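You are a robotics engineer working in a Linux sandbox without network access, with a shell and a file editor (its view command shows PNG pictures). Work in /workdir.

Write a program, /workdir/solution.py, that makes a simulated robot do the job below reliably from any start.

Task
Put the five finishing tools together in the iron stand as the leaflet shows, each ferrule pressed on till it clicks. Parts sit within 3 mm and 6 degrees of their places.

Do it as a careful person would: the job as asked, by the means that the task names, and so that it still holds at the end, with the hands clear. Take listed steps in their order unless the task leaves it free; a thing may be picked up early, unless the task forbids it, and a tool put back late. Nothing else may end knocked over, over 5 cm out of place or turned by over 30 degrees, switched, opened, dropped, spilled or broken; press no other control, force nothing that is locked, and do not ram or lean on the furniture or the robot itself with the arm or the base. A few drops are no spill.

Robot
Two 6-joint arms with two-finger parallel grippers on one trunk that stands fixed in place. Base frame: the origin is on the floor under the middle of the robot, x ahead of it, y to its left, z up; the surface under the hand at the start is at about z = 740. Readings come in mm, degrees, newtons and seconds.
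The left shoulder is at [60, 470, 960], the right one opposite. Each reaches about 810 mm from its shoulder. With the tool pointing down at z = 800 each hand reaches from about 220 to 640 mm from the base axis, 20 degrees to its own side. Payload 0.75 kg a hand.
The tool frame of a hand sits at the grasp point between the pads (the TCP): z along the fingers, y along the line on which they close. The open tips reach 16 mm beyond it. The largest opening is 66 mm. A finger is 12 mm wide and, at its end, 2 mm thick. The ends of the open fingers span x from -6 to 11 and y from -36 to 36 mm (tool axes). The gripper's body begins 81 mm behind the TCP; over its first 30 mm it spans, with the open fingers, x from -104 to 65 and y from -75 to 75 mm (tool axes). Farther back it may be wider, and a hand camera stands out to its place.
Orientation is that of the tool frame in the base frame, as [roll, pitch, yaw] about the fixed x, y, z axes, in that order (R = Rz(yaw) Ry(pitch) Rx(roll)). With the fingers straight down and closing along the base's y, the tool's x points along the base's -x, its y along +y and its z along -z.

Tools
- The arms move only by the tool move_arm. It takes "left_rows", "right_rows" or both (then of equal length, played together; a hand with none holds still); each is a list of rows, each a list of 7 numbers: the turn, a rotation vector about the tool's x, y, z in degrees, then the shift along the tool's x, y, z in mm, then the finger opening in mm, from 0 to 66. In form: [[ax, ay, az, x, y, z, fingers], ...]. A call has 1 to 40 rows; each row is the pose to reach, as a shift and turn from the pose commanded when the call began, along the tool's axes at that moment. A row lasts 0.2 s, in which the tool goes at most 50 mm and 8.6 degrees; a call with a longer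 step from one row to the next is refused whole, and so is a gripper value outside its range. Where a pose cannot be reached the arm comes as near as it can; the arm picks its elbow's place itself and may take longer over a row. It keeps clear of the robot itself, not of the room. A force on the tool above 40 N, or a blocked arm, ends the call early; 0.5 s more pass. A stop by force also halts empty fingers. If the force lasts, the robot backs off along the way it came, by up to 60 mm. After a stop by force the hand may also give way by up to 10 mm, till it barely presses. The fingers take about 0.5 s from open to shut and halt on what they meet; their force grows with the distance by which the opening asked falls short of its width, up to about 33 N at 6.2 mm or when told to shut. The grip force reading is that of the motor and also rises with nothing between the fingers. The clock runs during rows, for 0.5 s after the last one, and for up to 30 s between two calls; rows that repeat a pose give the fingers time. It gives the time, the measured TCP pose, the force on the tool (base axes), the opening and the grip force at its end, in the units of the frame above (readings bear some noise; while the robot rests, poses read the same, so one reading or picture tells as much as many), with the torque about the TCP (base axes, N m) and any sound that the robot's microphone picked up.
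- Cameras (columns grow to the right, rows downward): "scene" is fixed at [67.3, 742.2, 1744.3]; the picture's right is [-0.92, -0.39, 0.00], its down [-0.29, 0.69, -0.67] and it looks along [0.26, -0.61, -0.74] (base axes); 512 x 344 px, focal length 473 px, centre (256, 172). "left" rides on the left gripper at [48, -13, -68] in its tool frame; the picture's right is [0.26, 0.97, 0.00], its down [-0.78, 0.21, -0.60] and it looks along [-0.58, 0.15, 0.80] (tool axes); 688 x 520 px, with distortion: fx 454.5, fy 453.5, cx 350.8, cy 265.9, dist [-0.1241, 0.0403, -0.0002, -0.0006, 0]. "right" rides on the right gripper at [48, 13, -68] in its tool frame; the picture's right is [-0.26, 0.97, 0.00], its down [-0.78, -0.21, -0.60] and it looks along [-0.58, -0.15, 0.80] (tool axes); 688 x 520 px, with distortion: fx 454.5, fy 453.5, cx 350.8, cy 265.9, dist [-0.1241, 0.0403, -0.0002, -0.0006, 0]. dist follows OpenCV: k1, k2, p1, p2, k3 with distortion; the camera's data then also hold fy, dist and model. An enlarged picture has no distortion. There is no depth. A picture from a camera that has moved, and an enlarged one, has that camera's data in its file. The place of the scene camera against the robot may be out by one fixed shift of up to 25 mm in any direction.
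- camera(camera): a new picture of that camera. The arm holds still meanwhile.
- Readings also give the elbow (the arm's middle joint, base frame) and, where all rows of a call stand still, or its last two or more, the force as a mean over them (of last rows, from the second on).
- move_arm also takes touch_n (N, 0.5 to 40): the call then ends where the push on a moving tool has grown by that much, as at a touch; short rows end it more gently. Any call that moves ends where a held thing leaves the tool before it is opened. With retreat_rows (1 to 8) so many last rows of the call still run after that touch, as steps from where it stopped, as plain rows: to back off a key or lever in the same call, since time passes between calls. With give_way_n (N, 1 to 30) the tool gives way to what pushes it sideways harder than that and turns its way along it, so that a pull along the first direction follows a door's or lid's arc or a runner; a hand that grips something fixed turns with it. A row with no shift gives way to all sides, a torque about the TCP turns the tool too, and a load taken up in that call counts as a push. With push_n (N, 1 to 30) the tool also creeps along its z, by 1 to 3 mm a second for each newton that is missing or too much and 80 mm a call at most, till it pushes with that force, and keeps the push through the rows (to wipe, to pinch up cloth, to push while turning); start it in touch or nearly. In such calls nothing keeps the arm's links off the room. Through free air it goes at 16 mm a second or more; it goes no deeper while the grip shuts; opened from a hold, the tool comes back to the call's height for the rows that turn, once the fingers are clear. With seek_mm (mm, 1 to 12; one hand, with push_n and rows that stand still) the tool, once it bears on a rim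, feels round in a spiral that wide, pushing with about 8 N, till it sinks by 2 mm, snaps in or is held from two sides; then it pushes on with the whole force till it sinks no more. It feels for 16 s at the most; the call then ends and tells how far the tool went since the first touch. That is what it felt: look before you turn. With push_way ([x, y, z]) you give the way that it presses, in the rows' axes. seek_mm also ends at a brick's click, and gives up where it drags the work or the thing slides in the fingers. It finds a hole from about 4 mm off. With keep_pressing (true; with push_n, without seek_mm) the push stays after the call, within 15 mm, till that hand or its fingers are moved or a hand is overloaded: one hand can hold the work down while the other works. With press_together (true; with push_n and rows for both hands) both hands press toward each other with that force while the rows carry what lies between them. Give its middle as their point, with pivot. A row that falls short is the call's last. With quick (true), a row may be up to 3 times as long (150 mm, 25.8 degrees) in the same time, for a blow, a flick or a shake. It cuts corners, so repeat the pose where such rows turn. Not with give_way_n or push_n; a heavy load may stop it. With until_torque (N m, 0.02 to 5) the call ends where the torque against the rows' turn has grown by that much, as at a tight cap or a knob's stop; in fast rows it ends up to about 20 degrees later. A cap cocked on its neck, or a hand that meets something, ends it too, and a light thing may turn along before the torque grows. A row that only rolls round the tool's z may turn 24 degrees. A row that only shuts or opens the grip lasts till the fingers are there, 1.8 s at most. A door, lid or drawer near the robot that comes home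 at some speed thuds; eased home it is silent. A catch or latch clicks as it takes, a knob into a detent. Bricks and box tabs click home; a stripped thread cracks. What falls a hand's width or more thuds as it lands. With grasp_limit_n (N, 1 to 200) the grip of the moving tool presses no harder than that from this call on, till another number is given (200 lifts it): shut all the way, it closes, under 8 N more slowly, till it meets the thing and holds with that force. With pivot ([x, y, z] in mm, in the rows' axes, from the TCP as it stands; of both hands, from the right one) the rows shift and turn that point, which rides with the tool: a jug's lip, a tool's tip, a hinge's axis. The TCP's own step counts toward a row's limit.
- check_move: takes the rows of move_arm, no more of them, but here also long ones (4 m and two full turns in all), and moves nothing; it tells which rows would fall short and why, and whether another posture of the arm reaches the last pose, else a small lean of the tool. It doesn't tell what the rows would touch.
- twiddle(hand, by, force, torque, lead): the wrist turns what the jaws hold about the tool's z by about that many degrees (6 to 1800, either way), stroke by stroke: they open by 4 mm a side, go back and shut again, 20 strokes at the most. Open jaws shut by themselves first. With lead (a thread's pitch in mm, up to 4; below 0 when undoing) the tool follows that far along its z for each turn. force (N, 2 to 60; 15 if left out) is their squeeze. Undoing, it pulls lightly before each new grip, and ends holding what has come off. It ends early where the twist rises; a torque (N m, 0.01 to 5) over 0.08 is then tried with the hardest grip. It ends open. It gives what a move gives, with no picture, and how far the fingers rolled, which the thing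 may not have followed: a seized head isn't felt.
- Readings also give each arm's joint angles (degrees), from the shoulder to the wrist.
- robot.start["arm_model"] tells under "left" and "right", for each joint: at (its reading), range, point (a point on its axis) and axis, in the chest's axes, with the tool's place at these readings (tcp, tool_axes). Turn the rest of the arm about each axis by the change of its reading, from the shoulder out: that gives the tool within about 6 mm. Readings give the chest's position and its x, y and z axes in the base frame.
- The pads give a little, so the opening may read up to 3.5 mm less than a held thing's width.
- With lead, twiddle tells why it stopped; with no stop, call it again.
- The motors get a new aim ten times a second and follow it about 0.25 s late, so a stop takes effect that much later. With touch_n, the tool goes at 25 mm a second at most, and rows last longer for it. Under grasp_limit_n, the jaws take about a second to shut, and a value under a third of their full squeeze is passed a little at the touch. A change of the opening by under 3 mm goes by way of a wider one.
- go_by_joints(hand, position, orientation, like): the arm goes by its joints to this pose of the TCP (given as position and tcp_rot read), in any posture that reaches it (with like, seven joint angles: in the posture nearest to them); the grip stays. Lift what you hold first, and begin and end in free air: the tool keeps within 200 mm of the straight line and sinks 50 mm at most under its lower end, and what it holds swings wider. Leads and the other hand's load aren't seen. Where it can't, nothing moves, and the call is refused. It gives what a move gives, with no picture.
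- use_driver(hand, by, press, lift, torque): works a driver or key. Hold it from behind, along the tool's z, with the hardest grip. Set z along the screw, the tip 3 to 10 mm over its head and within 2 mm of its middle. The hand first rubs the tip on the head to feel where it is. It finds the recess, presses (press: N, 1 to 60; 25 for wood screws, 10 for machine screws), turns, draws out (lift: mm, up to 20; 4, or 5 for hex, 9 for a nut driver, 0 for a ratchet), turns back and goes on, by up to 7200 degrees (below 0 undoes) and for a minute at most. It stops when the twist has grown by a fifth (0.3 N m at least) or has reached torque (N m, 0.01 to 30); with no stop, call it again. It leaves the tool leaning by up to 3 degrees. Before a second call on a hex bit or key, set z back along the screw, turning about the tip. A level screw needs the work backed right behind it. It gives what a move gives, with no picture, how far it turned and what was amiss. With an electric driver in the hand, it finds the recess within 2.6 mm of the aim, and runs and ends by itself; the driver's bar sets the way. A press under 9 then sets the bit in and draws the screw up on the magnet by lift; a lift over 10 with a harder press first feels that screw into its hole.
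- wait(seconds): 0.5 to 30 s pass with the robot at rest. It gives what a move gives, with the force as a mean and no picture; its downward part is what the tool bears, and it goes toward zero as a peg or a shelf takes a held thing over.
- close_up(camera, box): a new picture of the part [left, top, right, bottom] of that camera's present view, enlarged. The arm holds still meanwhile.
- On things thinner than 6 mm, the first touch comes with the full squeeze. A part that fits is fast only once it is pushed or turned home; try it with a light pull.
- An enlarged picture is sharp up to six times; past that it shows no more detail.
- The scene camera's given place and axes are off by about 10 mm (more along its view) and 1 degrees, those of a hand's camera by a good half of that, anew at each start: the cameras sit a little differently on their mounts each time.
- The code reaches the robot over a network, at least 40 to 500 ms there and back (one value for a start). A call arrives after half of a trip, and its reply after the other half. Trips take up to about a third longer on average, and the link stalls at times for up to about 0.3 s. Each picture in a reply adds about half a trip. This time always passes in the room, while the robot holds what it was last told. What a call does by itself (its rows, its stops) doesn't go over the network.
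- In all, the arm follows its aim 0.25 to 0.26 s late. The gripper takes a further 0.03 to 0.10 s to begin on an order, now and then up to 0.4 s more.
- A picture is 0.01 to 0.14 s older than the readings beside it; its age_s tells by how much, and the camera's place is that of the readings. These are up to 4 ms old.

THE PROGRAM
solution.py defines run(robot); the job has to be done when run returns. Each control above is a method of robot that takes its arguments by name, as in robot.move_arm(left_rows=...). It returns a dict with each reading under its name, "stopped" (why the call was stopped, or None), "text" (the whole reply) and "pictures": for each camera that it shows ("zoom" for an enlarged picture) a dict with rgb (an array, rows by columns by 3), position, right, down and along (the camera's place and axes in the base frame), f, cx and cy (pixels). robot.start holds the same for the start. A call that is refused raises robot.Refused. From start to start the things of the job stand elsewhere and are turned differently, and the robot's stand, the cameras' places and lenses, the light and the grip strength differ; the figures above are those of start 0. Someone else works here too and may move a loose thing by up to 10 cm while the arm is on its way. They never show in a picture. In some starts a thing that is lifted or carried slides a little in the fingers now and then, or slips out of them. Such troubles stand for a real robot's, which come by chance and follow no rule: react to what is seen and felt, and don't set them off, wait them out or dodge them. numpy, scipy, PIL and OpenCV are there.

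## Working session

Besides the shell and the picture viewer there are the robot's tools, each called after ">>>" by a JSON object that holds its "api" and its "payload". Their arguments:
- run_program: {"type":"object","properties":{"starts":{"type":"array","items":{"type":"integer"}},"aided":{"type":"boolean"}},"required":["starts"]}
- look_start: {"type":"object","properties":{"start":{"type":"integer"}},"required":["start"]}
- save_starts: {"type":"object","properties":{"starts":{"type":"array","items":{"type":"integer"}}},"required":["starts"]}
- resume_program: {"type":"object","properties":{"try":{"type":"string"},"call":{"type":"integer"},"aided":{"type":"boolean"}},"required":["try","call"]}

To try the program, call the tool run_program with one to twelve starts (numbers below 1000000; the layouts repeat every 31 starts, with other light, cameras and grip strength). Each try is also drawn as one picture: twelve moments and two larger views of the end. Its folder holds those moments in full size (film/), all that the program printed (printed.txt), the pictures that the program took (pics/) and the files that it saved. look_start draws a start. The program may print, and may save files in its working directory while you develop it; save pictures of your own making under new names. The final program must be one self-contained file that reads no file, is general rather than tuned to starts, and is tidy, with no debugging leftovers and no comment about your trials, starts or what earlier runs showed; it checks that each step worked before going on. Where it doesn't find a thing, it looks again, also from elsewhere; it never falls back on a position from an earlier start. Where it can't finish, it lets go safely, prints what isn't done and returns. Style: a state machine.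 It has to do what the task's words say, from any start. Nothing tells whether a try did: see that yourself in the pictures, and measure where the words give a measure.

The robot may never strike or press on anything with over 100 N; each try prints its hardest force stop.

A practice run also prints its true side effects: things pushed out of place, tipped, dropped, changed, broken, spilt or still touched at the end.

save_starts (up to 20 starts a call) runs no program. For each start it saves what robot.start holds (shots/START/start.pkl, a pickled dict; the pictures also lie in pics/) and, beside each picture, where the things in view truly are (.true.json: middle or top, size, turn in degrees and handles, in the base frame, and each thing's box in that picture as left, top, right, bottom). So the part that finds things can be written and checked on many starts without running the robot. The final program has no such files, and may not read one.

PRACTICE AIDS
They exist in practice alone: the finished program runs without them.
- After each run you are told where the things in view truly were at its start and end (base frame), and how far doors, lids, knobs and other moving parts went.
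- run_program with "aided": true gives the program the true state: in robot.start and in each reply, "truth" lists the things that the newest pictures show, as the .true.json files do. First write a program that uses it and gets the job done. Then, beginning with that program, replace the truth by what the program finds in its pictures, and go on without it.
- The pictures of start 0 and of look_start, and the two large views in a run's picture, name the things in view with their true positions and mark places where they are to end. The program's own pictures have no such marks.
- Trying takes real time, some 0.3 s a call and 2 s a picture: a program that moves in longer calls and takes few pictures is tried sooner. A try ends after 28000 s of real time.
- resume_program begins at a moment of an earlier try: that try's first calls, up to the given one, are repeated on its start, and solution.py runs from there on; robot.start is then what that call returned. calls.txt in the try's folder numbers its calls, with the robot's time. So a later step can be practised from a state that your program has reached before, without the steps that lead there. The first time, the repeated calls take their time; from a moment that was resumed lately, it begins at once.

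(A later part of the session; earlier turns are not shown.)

```bash
cd /workdir && ls && wc -l src/*.py && cat tmp/ref1.txt tmp/ref2.txt; ps aux | grep python | head
```

```text
build.py
dev
pics
runs
shots
solution.py
src
start0
tmp
   107 src/a_math.py
    87 src/b_shape.py
   142 src/c_view.py
   162 src/d_arm.py
   163 src/e_models.py
   177 src/f_belief.py
   248 src/g_fit.py
   328 src/h_find.py
   249 src/i_plan.py
   278 src/j_skill.py
   363 src/k_job.py
  2304 total
triangle 19 old 0.624 start 0.659
triangle 0.698 {'R': 15.2, 'c': 1.2, 'm': 13.5, 'k': 30, 'z0': 38, 'z1': 45, 'z2': 48, 'z3': 51}
triangle 0.700 {'R': 15.2, 'c': 0.8, 'm': 13.5, 'k': 30, 'z0': 38, 'z1': 45, 'z2': 48, 'z3': 51}
triangle 0.717 {'R': 15.2, 'c': 0.8, 'm': 13.5, 'k': 30, 'z0': 38.2, 'z1': 45, 'z2': 48, 'z3': 51.2}
star 12 old 0.712 start 0.737
star 0.737 {'R': 14.4, 'c': 0.7, 'm': 13, 'i': 5.55, 'k': 18, 'z0': 38, 'z1': 45, 'z2': 48, 'z3': 51}
star 0.738 {'R': 14.4, 'c': 0.7, 'm': 13, 'i': 5.55, 'k': 22.0, 'z0': 38, 'z1': 45, 'z2': 48, 'z3': 51}
star 0.742 {'R': 14.4, 'c': 0.7, 'm': 13, 'i': 5.55, 'k': 20.0, 'z0': 38.2, 'z1': 45.2, 'z2': 48, 'z3': 51}
bar 15 old 0.687 start 0.687
bar 0.689 {'R': 16, 'W': 3.3, 'm': 15, 'i': 3.1, 'a': 5.8, 'b': 4.3, 'z0': 38, 'z1': 45, 'z2': 48, 'z3': 51}
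bar 0.707 {'R': 16, 'W': 3.7, 'm': 15, 'i': 3.1, 'a': 4.6, 'b': 4.7, 'z0': 38, 'z1': 45, 'z2': 48, 'z3': 51}
bar 0.710 {'R': 16, 'W': 3.7, 'm': 15, 'i': 3.1, 'a': 4.4, 'b': 4.7, 'z0': 38, 'z1': 45, 'z2': 48, 'z3': 51}
cross 11 old 0.736 start 0.736
cross 0.743 {'R': 13, 'W': 3.3, 'm': 12, 'i': 3, 'a': 6.4, 'b': 2.4, 'z0': 38, 'z1': 45, 'z2': 48, 'z3': 51}
cross 0.748 {'R': 13, 'W': 3.7, 'm': 12, 'i': 3, 'a': 6.0, 'b': 2.4, 'z0': 38, 'z1': 45, 'z2': 48, 'z3': 51}
cross 0.750 {'R': 13, 'W': 3.7, 'm': 12, 'i': 3, 'a': 6.0, 'b': 2.6, 'z0': 38, 'z1': 45, 'z2': 48, 'z3': 51}
ring 19 old 0.726 start 0.726
ring 0.726 {'R': 12.5, 'm': 11.5, 'i': 7, 'z0': 38, 'z1': 45, 'z2': 48, 'z3': 51}
ring 0.726 {'R': 12.5, 'm': 11.5, 'i': 7, 'z0': 38, 'z1': 45, 'z2': 48, 'z3': 51}
ring 0.738 {'R': 12.5, 'm': 11.7, 'i': 7, 'z0': 38.2, 'z1': 44.8, 'z2': 48, 'z3': 51}
agent     2954  0.0  0.0   4320  2644 ?        S    21:10   0:00 grep python
```

```bash
cd /workdir && cat src/a_math.py src/b_shape.py src/c_view.py
```

```text
import itertools
from functools import cached_property, lru_cache
from types import SimpleNamespace

import cv2
import numpy as np
from scipy.spatial import ConvexHull
from scipy.spatial.transform import Rotation

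DEG = np.pi / 180
UP = np.array([0.0, 0.0, 1.0])
TABLE = 740.0


# ---------------------------------------------------------------------------------------------------------------------
# Rigid motions (4 x 4 matrices, mm and radians)
# ---------------------------------------------------------------------------------------------------------------------

def rot(vector):
    return cv2.Rodrigues(np.asarray(vector, float).reshape(3))[0]


def rotvec(R):
    angle = np.arccos(np.clip((np.trace(R) - 1) / 2, -1, 1))
    if angle > 3.0:
        return cv2.Rodrigues(np.ascontiguousarray(R))[0].ravel()
    return np.array([R[2, 1] - R[1, 2], R[0, 2] - R[2, 0], R[1, 0] - R[0, 1]]) / (2 * np.sinc(angle / np.pi))


def rx(a):
    c, s = np.cos(a), np.sin(a)
    return np.array([[1, 0, 0], [0, c, -s], [0, s, c]])


def ry(a):
    c, s = np.cos(a), np.sin(a)
    return np.array([[c, 0, s], [0, 1, 0], [-s, 0, c]])


def rz(a):
    c, s = np.cos(a), np.sin(a)
    return np.array([[c, -s, 0], [s, c, 0], [0, 0, 1]])


def pose(R=None, p=(0, 0, 0)):
    T = np.eye(4)
    if R is not None:
        T[:3, :3] = R
    T[:3, 3] = p
    return T


def spin(axis, angle, origin=(0, 0, 0)):
    """Poses at an origin, turned about the x, y or z axis (0, 1, 2) by any array of angles."""
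    i, j = (axis + 1) % 3, (axis + 2) % 3
    T = np.zeros((*np.shape(angle), 4, 4)) + pose(None, origin)
    T[..., i, i] = T[..., j, j] = np.cos(angle)
    T[..., j, i] = np.sin(angle)
    T[..., i, j] = -T[..., j, i]
    return T


def inv(T):
    return np.linalg.inv(T)


def apply(T, points):
    """One point or a list of points, moved by one pose or by each of many."""
    points = np.asarray(points, float)
    origin = T[..., :3, 3] if points.ndim == 1 else T[..., None, :3, 3]
    return points @ np.swapaxes(T[..., :3, :3], -1, -2) + origin


def shifted(T, shift):
    return pose(None, shift) @ T


def nudged(T, step):
    """T shifted by step[:3] and turned about its own origin by step[3:], both in the axes of its parent."""
    return pose(rot(step[3:]) @ T[:3, :3], T[:3, 3] + step[:3])


def gap(A, B):
    """The step that nudges A onto B."""
    return np.r_[B[:3, 3] - A[:3, 3], rotvec(B[:3, :3] @ A[:3, :3].T)]


def norm(v):
    return np.linalg.norm(v, axis=-1)


def unit(v):
    return v / np.maximum(norm(v), 1e-12)[..., None]


def wrap(angle, period=2 * np.pi):
    return (angle + period / 2) % period - period / 2


def heading(v):
    return np.arctan2(v[1], v[0])


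def turn_onto(a, b):
    """The least rotation that takes direction a to direction b."""
    axis = np.cross(a, b)
    return rot(unit(axis) * np.arctan2(norm(axis), a @ b))
# ---------------------------------------------------------------------------------------------------------------------
# Shapes: the edges that a camera sees, and convex hulls that hide things and bump into things
# ---------------------------------------------------------------------------------------------------------------------

def circle(radius, count=32):
    a = np.arange(count) * 2 * np.pi / count
    return radius * np.c_[np.cos(a), np.sin(a)]


def rectangle(length, width):
    return np.array([[1, -1], [1, 1], [-1, 1], [-1, -1]]) * [length / 2, width / 2]


def level(outline, z):
    return np.c_[outline, np.full(len(outline), float(z))]


def hull_planes(points):
    planes = ConvexHull(points).equations
    return planes[np.unique(np.round(planes, 4), axis=0, return_index=True)[1]]


class Shape:
    def __init__(self):
        self.edges = np.zeros((0, 13))      # start, end, the normals of the two faces, 1 for a crease that shows
        self.hulls = []                     # each as its planes
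        self.pieces = []                    # the same hulls, as their corners
        self.corners = np.zeros((0, 3))

    def add_edges(self, start, end, face1, face2, crease):
        rows = np.c_[start, end, face1, face2, np.broadcast_to(crease, len(start))]
        for row in rows[norm(end - start) > 1e-6]:
            cuts = np.linspace(row[:3], row[3:6], int(norm(row[3:6] - row[:3]) / 12) + 2)
            self.edges = np.r_[self.edges, np.c_[cuts[:-1], cuts[1:], np.tile(row[6:], (len(cuts) - 1, 1))]]

    def loft(self, rings, creases=()):
        """A skin through level rings of equally many points, with two flat ends."""
        rings = np.array(rings)
        ahead = np.roll(rings, -1, 1)
        faces = unit(np.cross(ahead[1:] - rings[:-1], rings[1:] - ahead[:-1]))
        ends = [np.tile(UP * c, (rings.shape[1], 1)) for c in (-1, 1)]
        bands = [ends[0], *faces, ends[1]]
        for i, ring in enumerate(rings):
            self.add_edges(ring, ahead[i], bands[i], bands[i + 1], i in creases)
        for i, face in enumerate(faces):
            self.add_edges(rings[i], rings[i + 1], face, np.roll(face, 1, 0), False)
        return self

    def turned(self, profile, creases=()):
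        return self.loft([level(circle(r), z) for r, z in profile], creases)

    def rim(self, radius, z, centre=(0, 0), facing=1, wall=1e-3):
        """The rim of a hole in a level face; with a wall, it also shows from within the hole."""
        ring = level(circle(radius) + centre, z)
        face = np.tile(UP * facing, (len(ring), 1))
        self.add_edges(ring, np.roll(ring, -1, 0), face, face * (1 - wall) - level(circle(wall), 0), True)
        return self

    def solid(self, *rings):
        points = np.concatenate(rings)
        self.hulls.append(hull_planes(points))
        self.pieces.append(points)
        self.corners = np.r_[self.corners, points]
        self.middle = (self.corners.min(0) + self.corners.max(0)) / 2
        self.radius = norm(self.corners - self.middle).max()
        return self

    def turned_solid(self, profile):
        return self.solid(*[level(circle(r, 16), z) for r, z in profile])

    def hides(self, eye, points, grow):
        """Which of the points (shape frame) lie behind or inside the shape, grown by so many mm."""
        hidden = np.zeros(len(points), bool)
        rays = points - eye
        nearest = eye + rays * np.clip(rays @ (self.middle - eye) / (rays ** 2).sum(1), 0, 1)[:, None]
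        near = np.flatnonzero(norm(nearest - self.middle) < self.radius + abs(grow))
        for planes in self.hulls if len(near) else ():
            rate = rays[near] @ planes[:, :3].T
            cross = (grow - planes[:, :3] @ eye - planes[:, 3]) / np.where(abs(rate) < 1e-9, 1e-9, rate)
            enter = np.where(rate < 0, cross, 0).max(1)
            leave = np.where(rate >= 0, cross, 1).min(1)
            hidden[near] |= (enter < leave) & (enter < 1) & (leave > 0)
        return hidden

    def distance(self, points):
        """A lower bound of the distance of points (shape frame) from the shape; negative inside."""
        return np.min([(points @ planes[:, :3].T + planes[:, 3]).max(-1) for planes in self.hulls], axis=0)
# ---------------------------------------------------------------------------------------------------------------------
# Pictures
# ---------------------------------------------------------------------------------------------------------------------

PAINTS = ["other", "table", "red", "green", "blue", "yellow", "white", "wood", "dark"]      # brass counts as yellow
TABLE_TINT = np.array([-0.07, -0.23, 5.05])


def sample(image, pixels, blend=cv2.INTER_LINEAR):
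    """The image's values at an array of (column, row) positions."""
    flat = np.ascontiguousarray(pixels, np.float32).reshape(-1, 2)
    count = len(flat)
    grid = np.r_[flat, np.zeros((256 - count % 256, 2), np.float32)].reshape(-1, 256, 2)
    values = cv2.remap(image, grid, None, blend, borderMode=cv2.BORDER_REPLICATE)
    return values.reshape(-1, *image.shape[2:])[:count].reshape(*pixels.shape[:-1], *image.shape[2:])


def edge_field(tone):
    """Each pixel's edge as a vector at twice the angle of its normal, nearly 1 long for a clear edge."""
    gx, gy = (cv2.Sobel(tone, -1, *order, scale=1 / 8) for order in ((1, 0), (0, 1)))
    ones = np.ones((1, 3))
    field = np.dstack([cv2.transform(gx * gx - gy * gy, ones), cv2.transform(2 * gx * gy, ones)])
    return field / (cv2.transform(gx * gx + gy * gy, ones) + 16)[..., None]


def doubled(normals):
    return np.c_[normals[:, 0] ** 2 - normals[:, 1] ** 2, 2 * normals[:, 0] * normals[:, 1]].astype(np.float32)


def tints(rgb):
    """Each pixel as the logarithms of red over green, of blue over green and of green."""
    logs = np.log(cv2.GaussianBlur(rgb.astype(np.float32), (0, 0), 0.9) + 4)
    return cv2.transform(logs, np.array([[1.0, -1, 0], [0, -1, 1], [0, 1, 0]]))


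def table_tint(tint, guess, reach):
    """The table's tint in a picture: the commonest one near a guess."""
    some = tint[::5, ::5].reshape(-1, 3)
    some = some[some[:, 2] > 4]
    for radius in np.geomspace(reach, 0.025, 4):
        near = some[norm((some[:, :2] - guess[:2]) * [1, 0.7]) < radius]
        if len(near) < 400:
            break
        guess = np.median(near, axis=0)
    return guess


def paints(tint):
    """Each pixel's index in PAINTS, from its tint less the table's."""
    a, b, light = np.moveaxis(tint, -1, 0)
    grey = (a > 0.05) & (a < 0.22) & (b > -0.17)
    warm = (a > 0.17) & (a < 0.5)
    rules = {"table": (abs(a) <= 0.05) & (b > -0.14) & (b < 0.055) & (light > -1.1),
             "red": (a > 0.55) & (b < -0.2), "green": (a < -0.2) & (b < -0.25), "blue": (a < -0.12) & (b > 0.25),
             "yellow": warm & (b < -0.48) & (light > -1.25), "white": grey & (light > -0.5),
             "wood": warm & (b < -0.02) & (light > -0.45), "dark": light < -0.5}
    return np.select(list(rules.values()), [PAINTS.index(name) for name in rules]).astype(np.uint8)


class Picture:
    """An image with its lens. The camera's frame has x to the right, y down and z along the view."""

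    def __init__(self, data):
        self.rgb = np.ascontiguousarray(data["rgb"])
        self.size = np.array(self.rgb.shape[1::-1])
        self.focal = np.array([data["f"], data.get("fy", data["f"])])
        self.centre = np.array([data["cx"], data["cy"]]) - 0.5
        self.dist = np.array(data.get("dist", np.zeros(5)), float)
        u, _, v = np.linalg.svd(np.c_[data["right"], data["down"], data["along"]])
        self.given = pose(u @ v, data["position"])
        self.data = data

    @cached_property
    def tone(self):
        return np.sqrt(cv2.GaussianBlur(self.rgb.astype(np.float32), (0, 0), 0.7) + 6) * 16

    @cached_property
    def half(self):
        lens = {key: self.data[key] / 2 for key in ("f", "fy", "cx", "cy") if key in self.data}
        return Picture({**self.data, **lens, "rgb": cv2.resize(self.rgb, None, None, 0.5, 0.5, cv2.INTER_AREA)})

    def halved(self, times):
        return self.half.halved(times - 1) if times else self

    def project(self, points):
        flat = points[..., :2] / np.maximum(points[..., 2:], 1.0)
        x, y = flat[..., 0], flat[..., 1]
        k1, k2, p1, p2, _ = self.dist
        r2 = x * x + y * y
        gain = 1 + k1 * r2 + k2 * r2 * r2
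        bent = np.stack([x * gain + 2 * p1 * x * y + p2 * (r2 + 2 * x * x),
                         y * gain + 2 * p2 * x * y + p1 * (r2 + 2 * y * y)], -1)
        return bent * self.focal + self.centre

    def rays(self, pixels):
        pixels = np.asarray(pixels, float)
        rays = np.concatenate([(pixels - self.centre) / self.focal, np.ones((*pixels.shape[:-1], 1))], -1)
        for _ in range(6):
            rays[..., :2] += (pixels - self.project(rays)) / self.focal
        return unit(rays)

    def inside(self, pixels, border=3):
        return ((pixels > border) & (pixels < self.size - 1 - border)).all(-1)

    def outline(self, shape, T, spacing, exact=True):
        """Points on the edges that show of a shape at pose T (camera frame): (shape frame), pixels, pixel normals."""
        eye = inv(T)[:3, 3]
        e = shape.edges
        facing1, facing2 = (((eye - e[:, :3]) * e[:, k:k + 3]).sum(1) > 0 for k in (6, 9))
        e = e[(facing1 != facing2) | (facing1 & (e[:, 12] > 0))]
        a, b = apply(T, e[:, :3]), apply(T, e[:, 3:6])
        ua, ub = self.project(a), self.project(b)
        length = norm(ub - ua) * (np.minimum(a[:, 2], b[:, 2]) > 15) * (self.inside(ua, -60) | self.inside(ub, -60))
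        ends = np.cumsum(length)
        total = length.sum()
        marks = np.arange(spacing / 2, total, max(spacing, total / 260))
        i = np.searchsorted(ends, marks)
        points = e[i, 3:6] + ((ends[i] - marks) / length[i])[:, None] * (e[i, :3] - e[i, 3:6])
        pixels = self.project(apply(T, points))
        normals = unit(ub[i] - ua[i])[:, ::-1] * [1, -1]
        outward = self.project(apply(T, points + 0.2 * (e[i, 6:9] + e[i, 9:12]))) - pixels
        normals *= np.where((outward * normals).sum(1) < 0, -1, 1)[:, None]
        keep = self.inside(pixels)
        if exact:
            keep &= ~shape.hides(eye, points, -0.25)
        return points[keep], pixels[keep], normals[keep]

    def edge_profile(self, pixels, normals, reach):
        """How strongly the colour changes at each whole step from -reach to reach along the normals."""
        steps = np.arange(-reach - 1, reach + 2)[None, :, None] * normals[:, None]
        along = normals[:, None, ::-1] * [1, -1]
        line = sum(sample(self.tone, pixels[:, None] + steps + k * along) for k in (-1.2, 0, 1.2)) / 3
        return norm(line[:, 2:] - line[:, :-2]) / 2

    def edge_candidates(self, pixels, normals, reach, count=4):
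        """The strongest edges near each pixel: their offsets along the normal, and their strengths."""
        s = self.edge_profile(pixels, normals, reach)
        left, mid, right = s[:, :-2], s[:, 1:-1], s[:, 2:]
        peaks = np.where((mid > left) & (mid >= right), mid, 0)
        offsets = np.arange(1 - reach, reach) + 0.5 * (right - left) / np.maximum(2 * mid - left - right, 1e-3)
        best = np.argsort(-peaks, 1)[:, :count]
        return np.take_along_axis(offsets, best, 1), np.take_along_axis(peaks, best, 1)
```

```bash
cd /workdir && cat src/d_arm.py src/e_models.py
```

```text
# ---------------------------------------------------------------------------------------------------------------------
# The arms: waist, shoulder, elbow, forearm roll, wrist and tool roll
# ---------------------------------------------------------------------------------------------------------------------

SHOULDERS = {"left": (60, 470, 960), "right": (60, -470, 960)}
UPPER_ARM, FOREARM, HAND = (59.55, 0, 300), 300.0, 199.73
JOINTS = [(2, (0, 0, 0)), (1, (0, 0, 0)), (1, UPPER_ARM), (2, (0, 0, FOREARM)), (1, (0, 0, 0)), (2, (0, 0, HAND))]
LOWEST = np.array([-130, -70, 20, -173, 6, -173]) * DEG
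HIGHEST = np.array([130, 71, 160, 173, 123, 173]) * DEG
PLAY = np.array([0.3, 0.65, 0.55, 0.2, 0.2, 0.3]) * DEG         # how far friction lets each joint trail its aim
SCATTER = np.array([0.09, 0.18, 0.3, 0.1, 0.2, 0.2]) * DEG      # how far a driven joint misses
SAG = np.array([[0, 0, 0], [1.0, 0.5, 0.2], [0, 0.7, 0.15], [0, 0, 2.3], [0, 0, 0.7], [0, 0, 0]]) * DEG
OPEN = 66.0


def links(base, q):
    frames = [base]
    for k, (axis, origin) in enumerate(JOINTS):
        frames.append(frames[-1] @ spin(axis, q[..., k], origin))
    return frames[1:]


def joints_for(base, T):
    """The joint angles that put the tool at one pose or at each of many; NaN where that is too far."""
    T = inv(base) @ T
    wrist = T[..., :3, 3] - HAND * T[..., :3, 2]
    upper, crank = norm(UPPER_ARM), np.arctan2(UPPER_ARM[0], UPPER_ARM[2])
    cosine = (norm(wrist) ** 2 - upper ** 2 - FOREARM ** 2) / (2 * upper * FOREARM)
    bend = np.arccos(np.where(abs(cosine) <= 1, cosine, np.nan))
    waist = np.arctan2(wrist[..., 1], wrist[..., 0])
    lean = np.arctan2(norm(wrist[..., :2]), wrist[..., 2])
    lean = lean - np.arctan2(FOREARM * np.sin(bend), upper + FOREARM * cosine)
    M = spin(1, -lean - bend) @ spin(2, -waist) @ T
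    return np.stack([waist, lean - crank, bend + crank, np.arctan2(M[..., 1, 2], M[..., 0, 2]),
                     np.arccos(np.clip(M[..., 2, 2], -1, 1)), np.arctan2(M[..., 2, 1], -M[..., 2, 0])], -1)


def within_limits(q, margin=0.0):
    return ((q > LOWEST + margin) & (q < HIGHEST - margin)).all(-1)


def jacobian(frames):
    """How each joint nudges the tool."""
    axes = np.array([frame[:3, axis] for frame, (axis, _) in zip(frames, JOINTS)])
    levers = np.array([frames[-1][:3, 3] - frame[:3, 3] for frame in frames])
    return np.c_[np.cross(axes, levers), axes].T


def sag(q):
    """How far gravity pulls each joint off its aim."""
    frames = links(np.eye(4), q)
    spans = np.diff([frames[k][..., :3, 3] for k in (1, 2, 3, 5)], axis=0) / FOREARM
    axes = np.stack([frame[..., :3, axis] for frame, (axis, _) in zip(frames, JOINTS)])
    return np.einsum("js,j...x,s...x->...j", SAG, axes, np.cross(UP, spans))


class Arm:
    """Drives one arm to joint readings. A joint trails its aim by its sag, by its play and by a rest that is learnt."""

    def __init__(self, robot, side):
        self.robot, self.side = robot, side
        self.base = pose(None, SHOULDERS[side])
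        self.signs = np.array([-1, 1, 1, -1, 1, -1] if side == "left" else [1] * 6)
        self.aim = None                     # the commanded tool pose
        self.way = np.zeros(6)              # which way each joint was last driven
        self.trim = np.zeros(6)
        self.opening = OPEN
        self.clicks = 0
        self.read(robot.start)

    def read(self, reply):
        value = lambda name: np.array(reply[f"{self.side}_{name}"], float)
        coarse = np.delete(value("joint angles"), 2) * self.signs * DEG
        frames = links(self.base, coarse)
        tool = pose(Rotation.from_euler("xyz", value("tcp_rot") * DEG).as_matrix(), value("position"))
        weights = np.repeat([1 / 0.06, 1 / (0.06 * DEG)], 3)
        A = np.r_[jacobian(frames) * weights[:, None], np.eye(6) / (0.03 * DEG)]
        self.q = coarse + np.linalg.lstsq(A, np.r_[gap(frames[-1], tool) * weights, np.zeros(6)], rcond=None)[0]
        self.width, self.force = float(value("grip_width")), value("ft_force")
        self.reply = reply

    def aim_for(self, q, way):
        return links(self.base, q - sag(q) - self.trim + PLAY * way)[-1]

    def jump(self, q):
        """Goes by the robot's own joint move, after which the commanded pose is known."""
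        aim = self.aim_for(q, 0)
        like = np.insert(q * self.signs / DEG, 2, 0)
        angles = Rotation.from_matrix(aim[:3, :3]).as_euler("xyz", degrees=True)
        self.read(self.robot.go_by_joints(hand=self.side, position=aim[:3, 3].tolist(), orientation=angles.tolist(),
                                          like=like.tolist()))
        self.aim = aim

    def send(self, aims, opening=None):
        """Commands tool poses, one a row. Tells whether all of them ran."""
        self.opening = self.opening if opening is None else float(opening)
        rows = [[*(rotvec(T[:3, :3]) / DEG), *T[:3, 3], self.opening] for T in inv(self.aim) @ np.array(aims)]
        reply = self.robot.move_arm(**{f"{self.side}_rows": np.round(rows, 4).tolist()})
        self.aim = aims[-1]
        self.clicks += "snap" in reply["text"] or "click" in reply["text"]
        self.read(reply)
        return not reply["stopped"]

    def follow(self, legs, pace=32.0):
        """Runs along legs, each a list of joint waypoints, at most so many mm a row and slower at each leg's ends."""
        aims, before = [], self.q
        for leg in legs:
            path = np.r_[[before], leg]
            fine = np.concatenate([np.linspace(a, b, 8, endpoint=False) for a, b in zip(path, path[1:])] + [path[-1:]])
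            tools = links(self.base, fine)[-1]
            strides = [max(norm(s[:3]), 260 * norm(s[3:]), 1e-6) for s in map(gap, tools, tools[1:])]
            marks = np.r_[0, np.cumsum(strides)]
            count = int(marks[-1] / pace) + 1
            speeds = np.ones(1) if marks[-1] < pace / 3 else np.r_[0.3, 0.7, np.ones(count - 1), 0.6, 0.2]
            for q in np.array([np.interp(np.cumsum(speeds) / speeds.sum() * marks[-1], marks, c) for c in fine.T]).T:
                self.way = np.where(abs(q - before) > 0.02 * DEG, np.sign(q - before), self.way)
                aims.append(self.aim_for(q, self.way))
                before = q
        aims = spaced(self.aim, aims) + aims[-1:]
        done = all(self.send(aims[k:k + 40]) for k in range(0, len(aims), 40))
        self.learn(before, 0.5 * done)
        return done

    def nudge(self, change, free=True):
        """Turns some joints a little; the others are aimed at the middle of their play, where they stay put."""
        goal = self.q + change
        self.way = np.sign(change)
        done = self.send(spaced(self.aim, [self.aim_for(goal, self.way)]))
        self.learn(goal, 0.25 * (done and free))
        return done

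    def learn(self, goal, share):
        self.trim = np.clip(self.trim + share * (self.q - goal), -1.0 * DEG, 1.0 * DEG)

    def set_fingers(self, opening):
        """Moves the fingers while the arm rests in the middle of its play."""
        return self.nudge(np.zeros(6), False) and self.send([self.aim] * 2, opening)

    def regain(self, shift):
        """After a stop the commanded pose is not known: gets clear by a shift (tool axes) and commands it anew."""
        self.read(self.robot.move_arm(**{f"{self.side}_rows": [[0, 0, 0, *map(float, shift), self.opening]] * 2}))
        self.jump(self.q)


def cheapest_change(J, error):
    """The joint change that best removes a weighted error, counting the scatter of each joint that is driven."""
    options = []
    for chosen in itertools.product((0, 1), repeat=6):
        A = J * chosen
        change = np.linalg.solve(A.T @ A + np.eye(6) / (3 * DEG) ** 2, A.T @ error) * chosen
        options.append((norm(error - A @ change) ** 2 + ((A * SCATTER) ** 2).sum(), change))
    return min(options[1:], key=lambda option: option[0])[1]


def spaced(start, aims):
    """The aims, with more between them where a row would be too long."""
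    result = []
    for a, b in zip([start, *aims], aims):
        step = gap(a, b)
        count = int(max(norm(step[:3]) / 48, norm(step[3:]) / (8.3 * DEG))) + 1
        result += [nudged(a, step * k / count) for k in range(1, count + 1)]
    return result
# ---------------------------------------------------------------------------------------------------------------------
# The things. A part's frame has z along its axis, from its lower end as it sits in the stand.
# ---------------------------------------------------------------------------------------------------------------------

TOOLS = [("red", "star"), ("yellow", "ring"), ("green", "bar"), ("blue", "cross"), ("white", "triangle")]
SOCKETS = [-100.0, -50.0, 0.0, 50.0, 100.0]     # along the stand's x, from the label, which is on its -y side
LABEL = np.array([(x, -24, z) for x in range(-115, -80, 4) for z in (12, 14, 19, 24, 26)], float)
STAND_HEIGHT, SOCKET_DEPTH = 34.0, 24.0
HANDLE_LENGTH, TENON_LENGTH, TANG_LENGTH = 90.0, 13.4, 20.0
PINCH = np.array([3.8, 0.0, 12.5])              # where the finger tips bear on a part (tool frame)
HEADINGS = np.arange(60) * 6 * DEG


def polygon(radius, count, first=90):
    return circle(radius, count) @ rz(first * DEG)[:2, :2].T


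def stand_shape():
    rings = [level(rectangle(250, 48), 2.8), level(rectangle(250, 48), 33.2), level(rectangle(248.4, 46.4), 34)]
    shape = Shape().loft(rings, creases=(1,))
    for x in SOCKETS:
        shape.rim(12.4, 32.8, centre=(x, 0))
    return shape.solid(rings[0], level(rectangle(250, 48), 32.5))


def handle_shape():
    shoulder = HANDLE_LENGTH - TENON_LENGTH
    body = [(10.9, 0), (11.8, 0.8), (11.8, 52), (11.3, 60), (10.25, 67), (9.9, 71), (9.9, shoulder)]
    tenon = [(7.5, shoulder), (7.5, HANDLE_LENGTH)]
    shape = Shape().turned(body + tenon, creases=(7,)).rim(3.37, HANDLE_LENGTH)
    return shape.turned_solid(body).turned_solid(tenon)


def ferrule_shape():
    shape = Shape().turned([(9.84, 0), (9.84, 13.5)], creases=(0, 1))
    shape.rim(7.73, 13.5, wall=1).rim(7.73, 0, facing=-1, wall=1)
    for k in range(12):
        shape.solid(*[level(circle(r, 12)[[k - 1, k]], z) for r in (8.0, 9.9) for z in (0, 13.5)])
    return shape


def head_shape(motif, plate, root, bore=None):
    tang = [(1.1, 0.25), (2.1, 0.85), (2.7, 1.8), (2.95, 2.95), (2.95, TANG_LENGTH)]
    shank = [(6.5, TANG_LENGTH), (6.5, 38)]
    flare = [level(root, 38), level(plate, 45), level(plate, 48)]
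    face = [level(motif, 48), level(motif, 51)]
    shape = Shape().turned(tang + shank, creases=(4, 5, 6)).loft(flare, creases=(2,)).loft(face, creases=(0, 1))
    if bore:
        shape.rim(bore, 51)
    shape.turned_solid(tang).turned_solid(shank).solid(*flare)
    for ends in zip(motif, np.roll(motif, 1, 0)) if len(motif) in (10, 12) else [motif]:
        shape.solid(*[level(np.r_[ends, [[0, 0]]], z) for z in (48, 51)])
    return shape


def cross_outline(length, width):
    arm = np.array([[length, -width], [length, width], [width, width]])
    return np.concatenate([arm @ rz(k * np.pi / 2)[:2, :2].T for k in range(4)])


def finger_rings(side):
    sections = [(-19.4, 18.76, 5.0, 24.5, -35), (-1.08, 8.77, -0.11, 1.74, 15.82)]
    return [level(np.array([[x1, y0], [x1, y1], [x0, y1], [x0, y0]])[::side] * [1, side], z)
            for x0, x1, y0, y1, z in sections]


@lru_cache(64)
def finger_shape(opening):
    """Both fingers, as far as the hand's camera sees them."""
    shape = Shape()
    for side in (1, -1):
        rings = [ring + [0, side * opening / 2, 0] for ring in finger_rings(side)]
        root = level(rectangle(54, 25) + [2, side * (opening / 2 + 18.5)], -44)
        shape.loft(rings).solid(*rings).solid(rings[0], root, root - 14 * UP)
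    shape.edges = shape.edges[shape.edges[:, [2, 5]].min(1) > -22]
    return shape


def finger_points():
    """Points on the +y finger of the shut gripper, each with the room that it needs."""
    base, tip = finger_rings(1)
    points = []
    for z in (15.8, 12, 8, 3, -3, -10, -18, -26, -35, -46, -60):
        a, b, c, d = tip + (base - tip) * (15.82 - max(z, -46)) / 50.82
        ring = np.r_[[a, d], np.linspace(b, c, 3 + int((16 - z) / 24))]
        points.append(np.c_[ring[:, :2], np.full(len(ring), z), np.full(len(ring), 0.05 * (16 - z))])
    return np.concatenate(points)


FINGER = finger_points()
GRIPPER = np.array([(x, y, -89, 16) for x in (-7, 9) for y in range(-65, 66, 13)]
                   + [(x, y, z, 17) for x, z in ((-100, -122), (-87, -116), (-73, -110)) for y in (-13, 0, 13)]
                   + [(26, 0, -94, 16), (42, 0, -90, 17), (56, 14, -82, 19), (56, -14, -82, 19), (-12, 0, -118, 34),
                      (-48, 0, -115, 23), (-90, 0, -135, 28), (0, 0, -152, 45), (0, 0, -200, 48)], float)


def gripper_balls(opening):
    finger = FINGER + [0, opening / 2, 0, 0]
    return np.r_[finger, finger * [1, -1, 1, 1], GRIPPER]


def resting(shape, R):
    """The pose of a shape that is turned by R and rests on the table, with its middle over the origin."""
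    middle = R @ shape.middle
    return pose(R, [-middle[0], -middle[1], TABLE - (shape.corners @ R[2]).min()])


def lying(shape, roll, balance):
    """How a shape comes to rest on its side, given the height of its centre of mass."""
    options = [resting(shape, ry(tilt * DEG) @ rz(roll * DEG)) for tilt in range(70, 91)]
    return min(options, key=lambda T: apply(T, [0, 0, balance])[2])


class Kind:
    """A kind of thing: its shape, how it rests on the table and how many turns about its axis look alike (0: all)."""

    def __init__(self, name, shape, rests, fold):
        self.name, self.shape, self.rests, self.fold = name, shape, rests, fold


class Part(Kind):
    """A kind of part, with how it is gripped and how it fits onto its bearer."""

    def __init__(self, name, shape, rests, fold, grip, width, leans, lean_range, seat, depth):
        super().__init__(name, shape, rests, fold)
        self.grip, self.width = grip, width         # at which height the fingers take it, and its width there
        self.leans = np.array(leans) * DEG          # the angles between fingers and axis at which it can be fitted
        self.lean_range = np.array(lean_range) * DEG
        self.natural_lean = np.arccos(rests[0][2, 2])
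        self.most_askew = 0.6 if self.natural_lean else 0.35
        self.seat, self.depth = seat, depth         # the height of its place on its bearer; how deep the two engage
        self.grasps = self.grasp(*np.meshgrid(self.leans, [0, np.pi], HEADINGS, indexing="ij"))

    def grasp(self, lean, roll, around):
        """Tool poses in the part's frame. Rolled by 0 the camera is below the fingers, by pi above them."""
        tools = spin(2, around) @ spin(1, np.pi - lean) @ spin(2, roll) @ pose(None, -PINCH)
        tools[..., 2, 3] += self.grip - np.clip(self.leans[0] - lean, 0, 0.3) * 17      # steep ones shun a flare
        return tools


def head_kind(name, fold, rolls, *outlines):
    shape = head_shape(*outlines)
    rests = [lying(shape, roll, 34) for roll in rolls] + [resting(shape, ry(np.pi))]
    return Part(name, shape, rests, fold, 29, 13, (63, 70, 77, 84), (42, 140), HANDLE_LENGTH - TANG_LENGTH, TANG_LENGTH)


def round_kind(name, shape, *details):
    return Part(name, shape, [resting(shape, np.eye(3)), resting(shape, ry(np.pi / 2))], 0, *details)


STAND = Kind("stand", stand_shape(), [pose(None, (0, 0, TABLE))], 1)
HANDLE = round_kind("handle", handle_shape(), 56, 23.5, range(0, 81, 8), (0, 84),
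                    STAND_HEIGHT - SOCKET_DEPTH, SOCKET_DEPTH)
FERRULE = round_kind("ferrule", ferrule_shape(), 8.5, 19.7, range(0, 71, 7), (0, 74),
                     HANDLE_LENGTH - TENON_LENGTH, TENON_LENGTH)
HEADS = {kind.name: kind for kind in (
    head_kind("star", 5, [90], np.stack([polygon(13, 5), polygon(5.55, 5, 126)], 1).reshape(-1, 2), polygon(14, 5),
              polygon(6.6, 5)),
    head_kind("ring", 0, [0], circle(11.5), circle(12.5), circle(6.5), 7.0),
    head_kind("bar", 2, [90], rectangle(30, 6.2), rectangle(32, 6.6), rectangle(11.6, 7)),
    head_kind("cross", 4, [0, 45], cross_outline(12, 3), np.delete(cross_outline(13, 3.3), [2, 5, 8, 11], 0),
              np.delete(cross_outline(6.4, 1.6), [2, 5, 8, 11], 0)),
    head_kind("triangle", 3, [90], polygon(14.2, 3), polygon(15, 3), polygon(7.8, 3)))}
```

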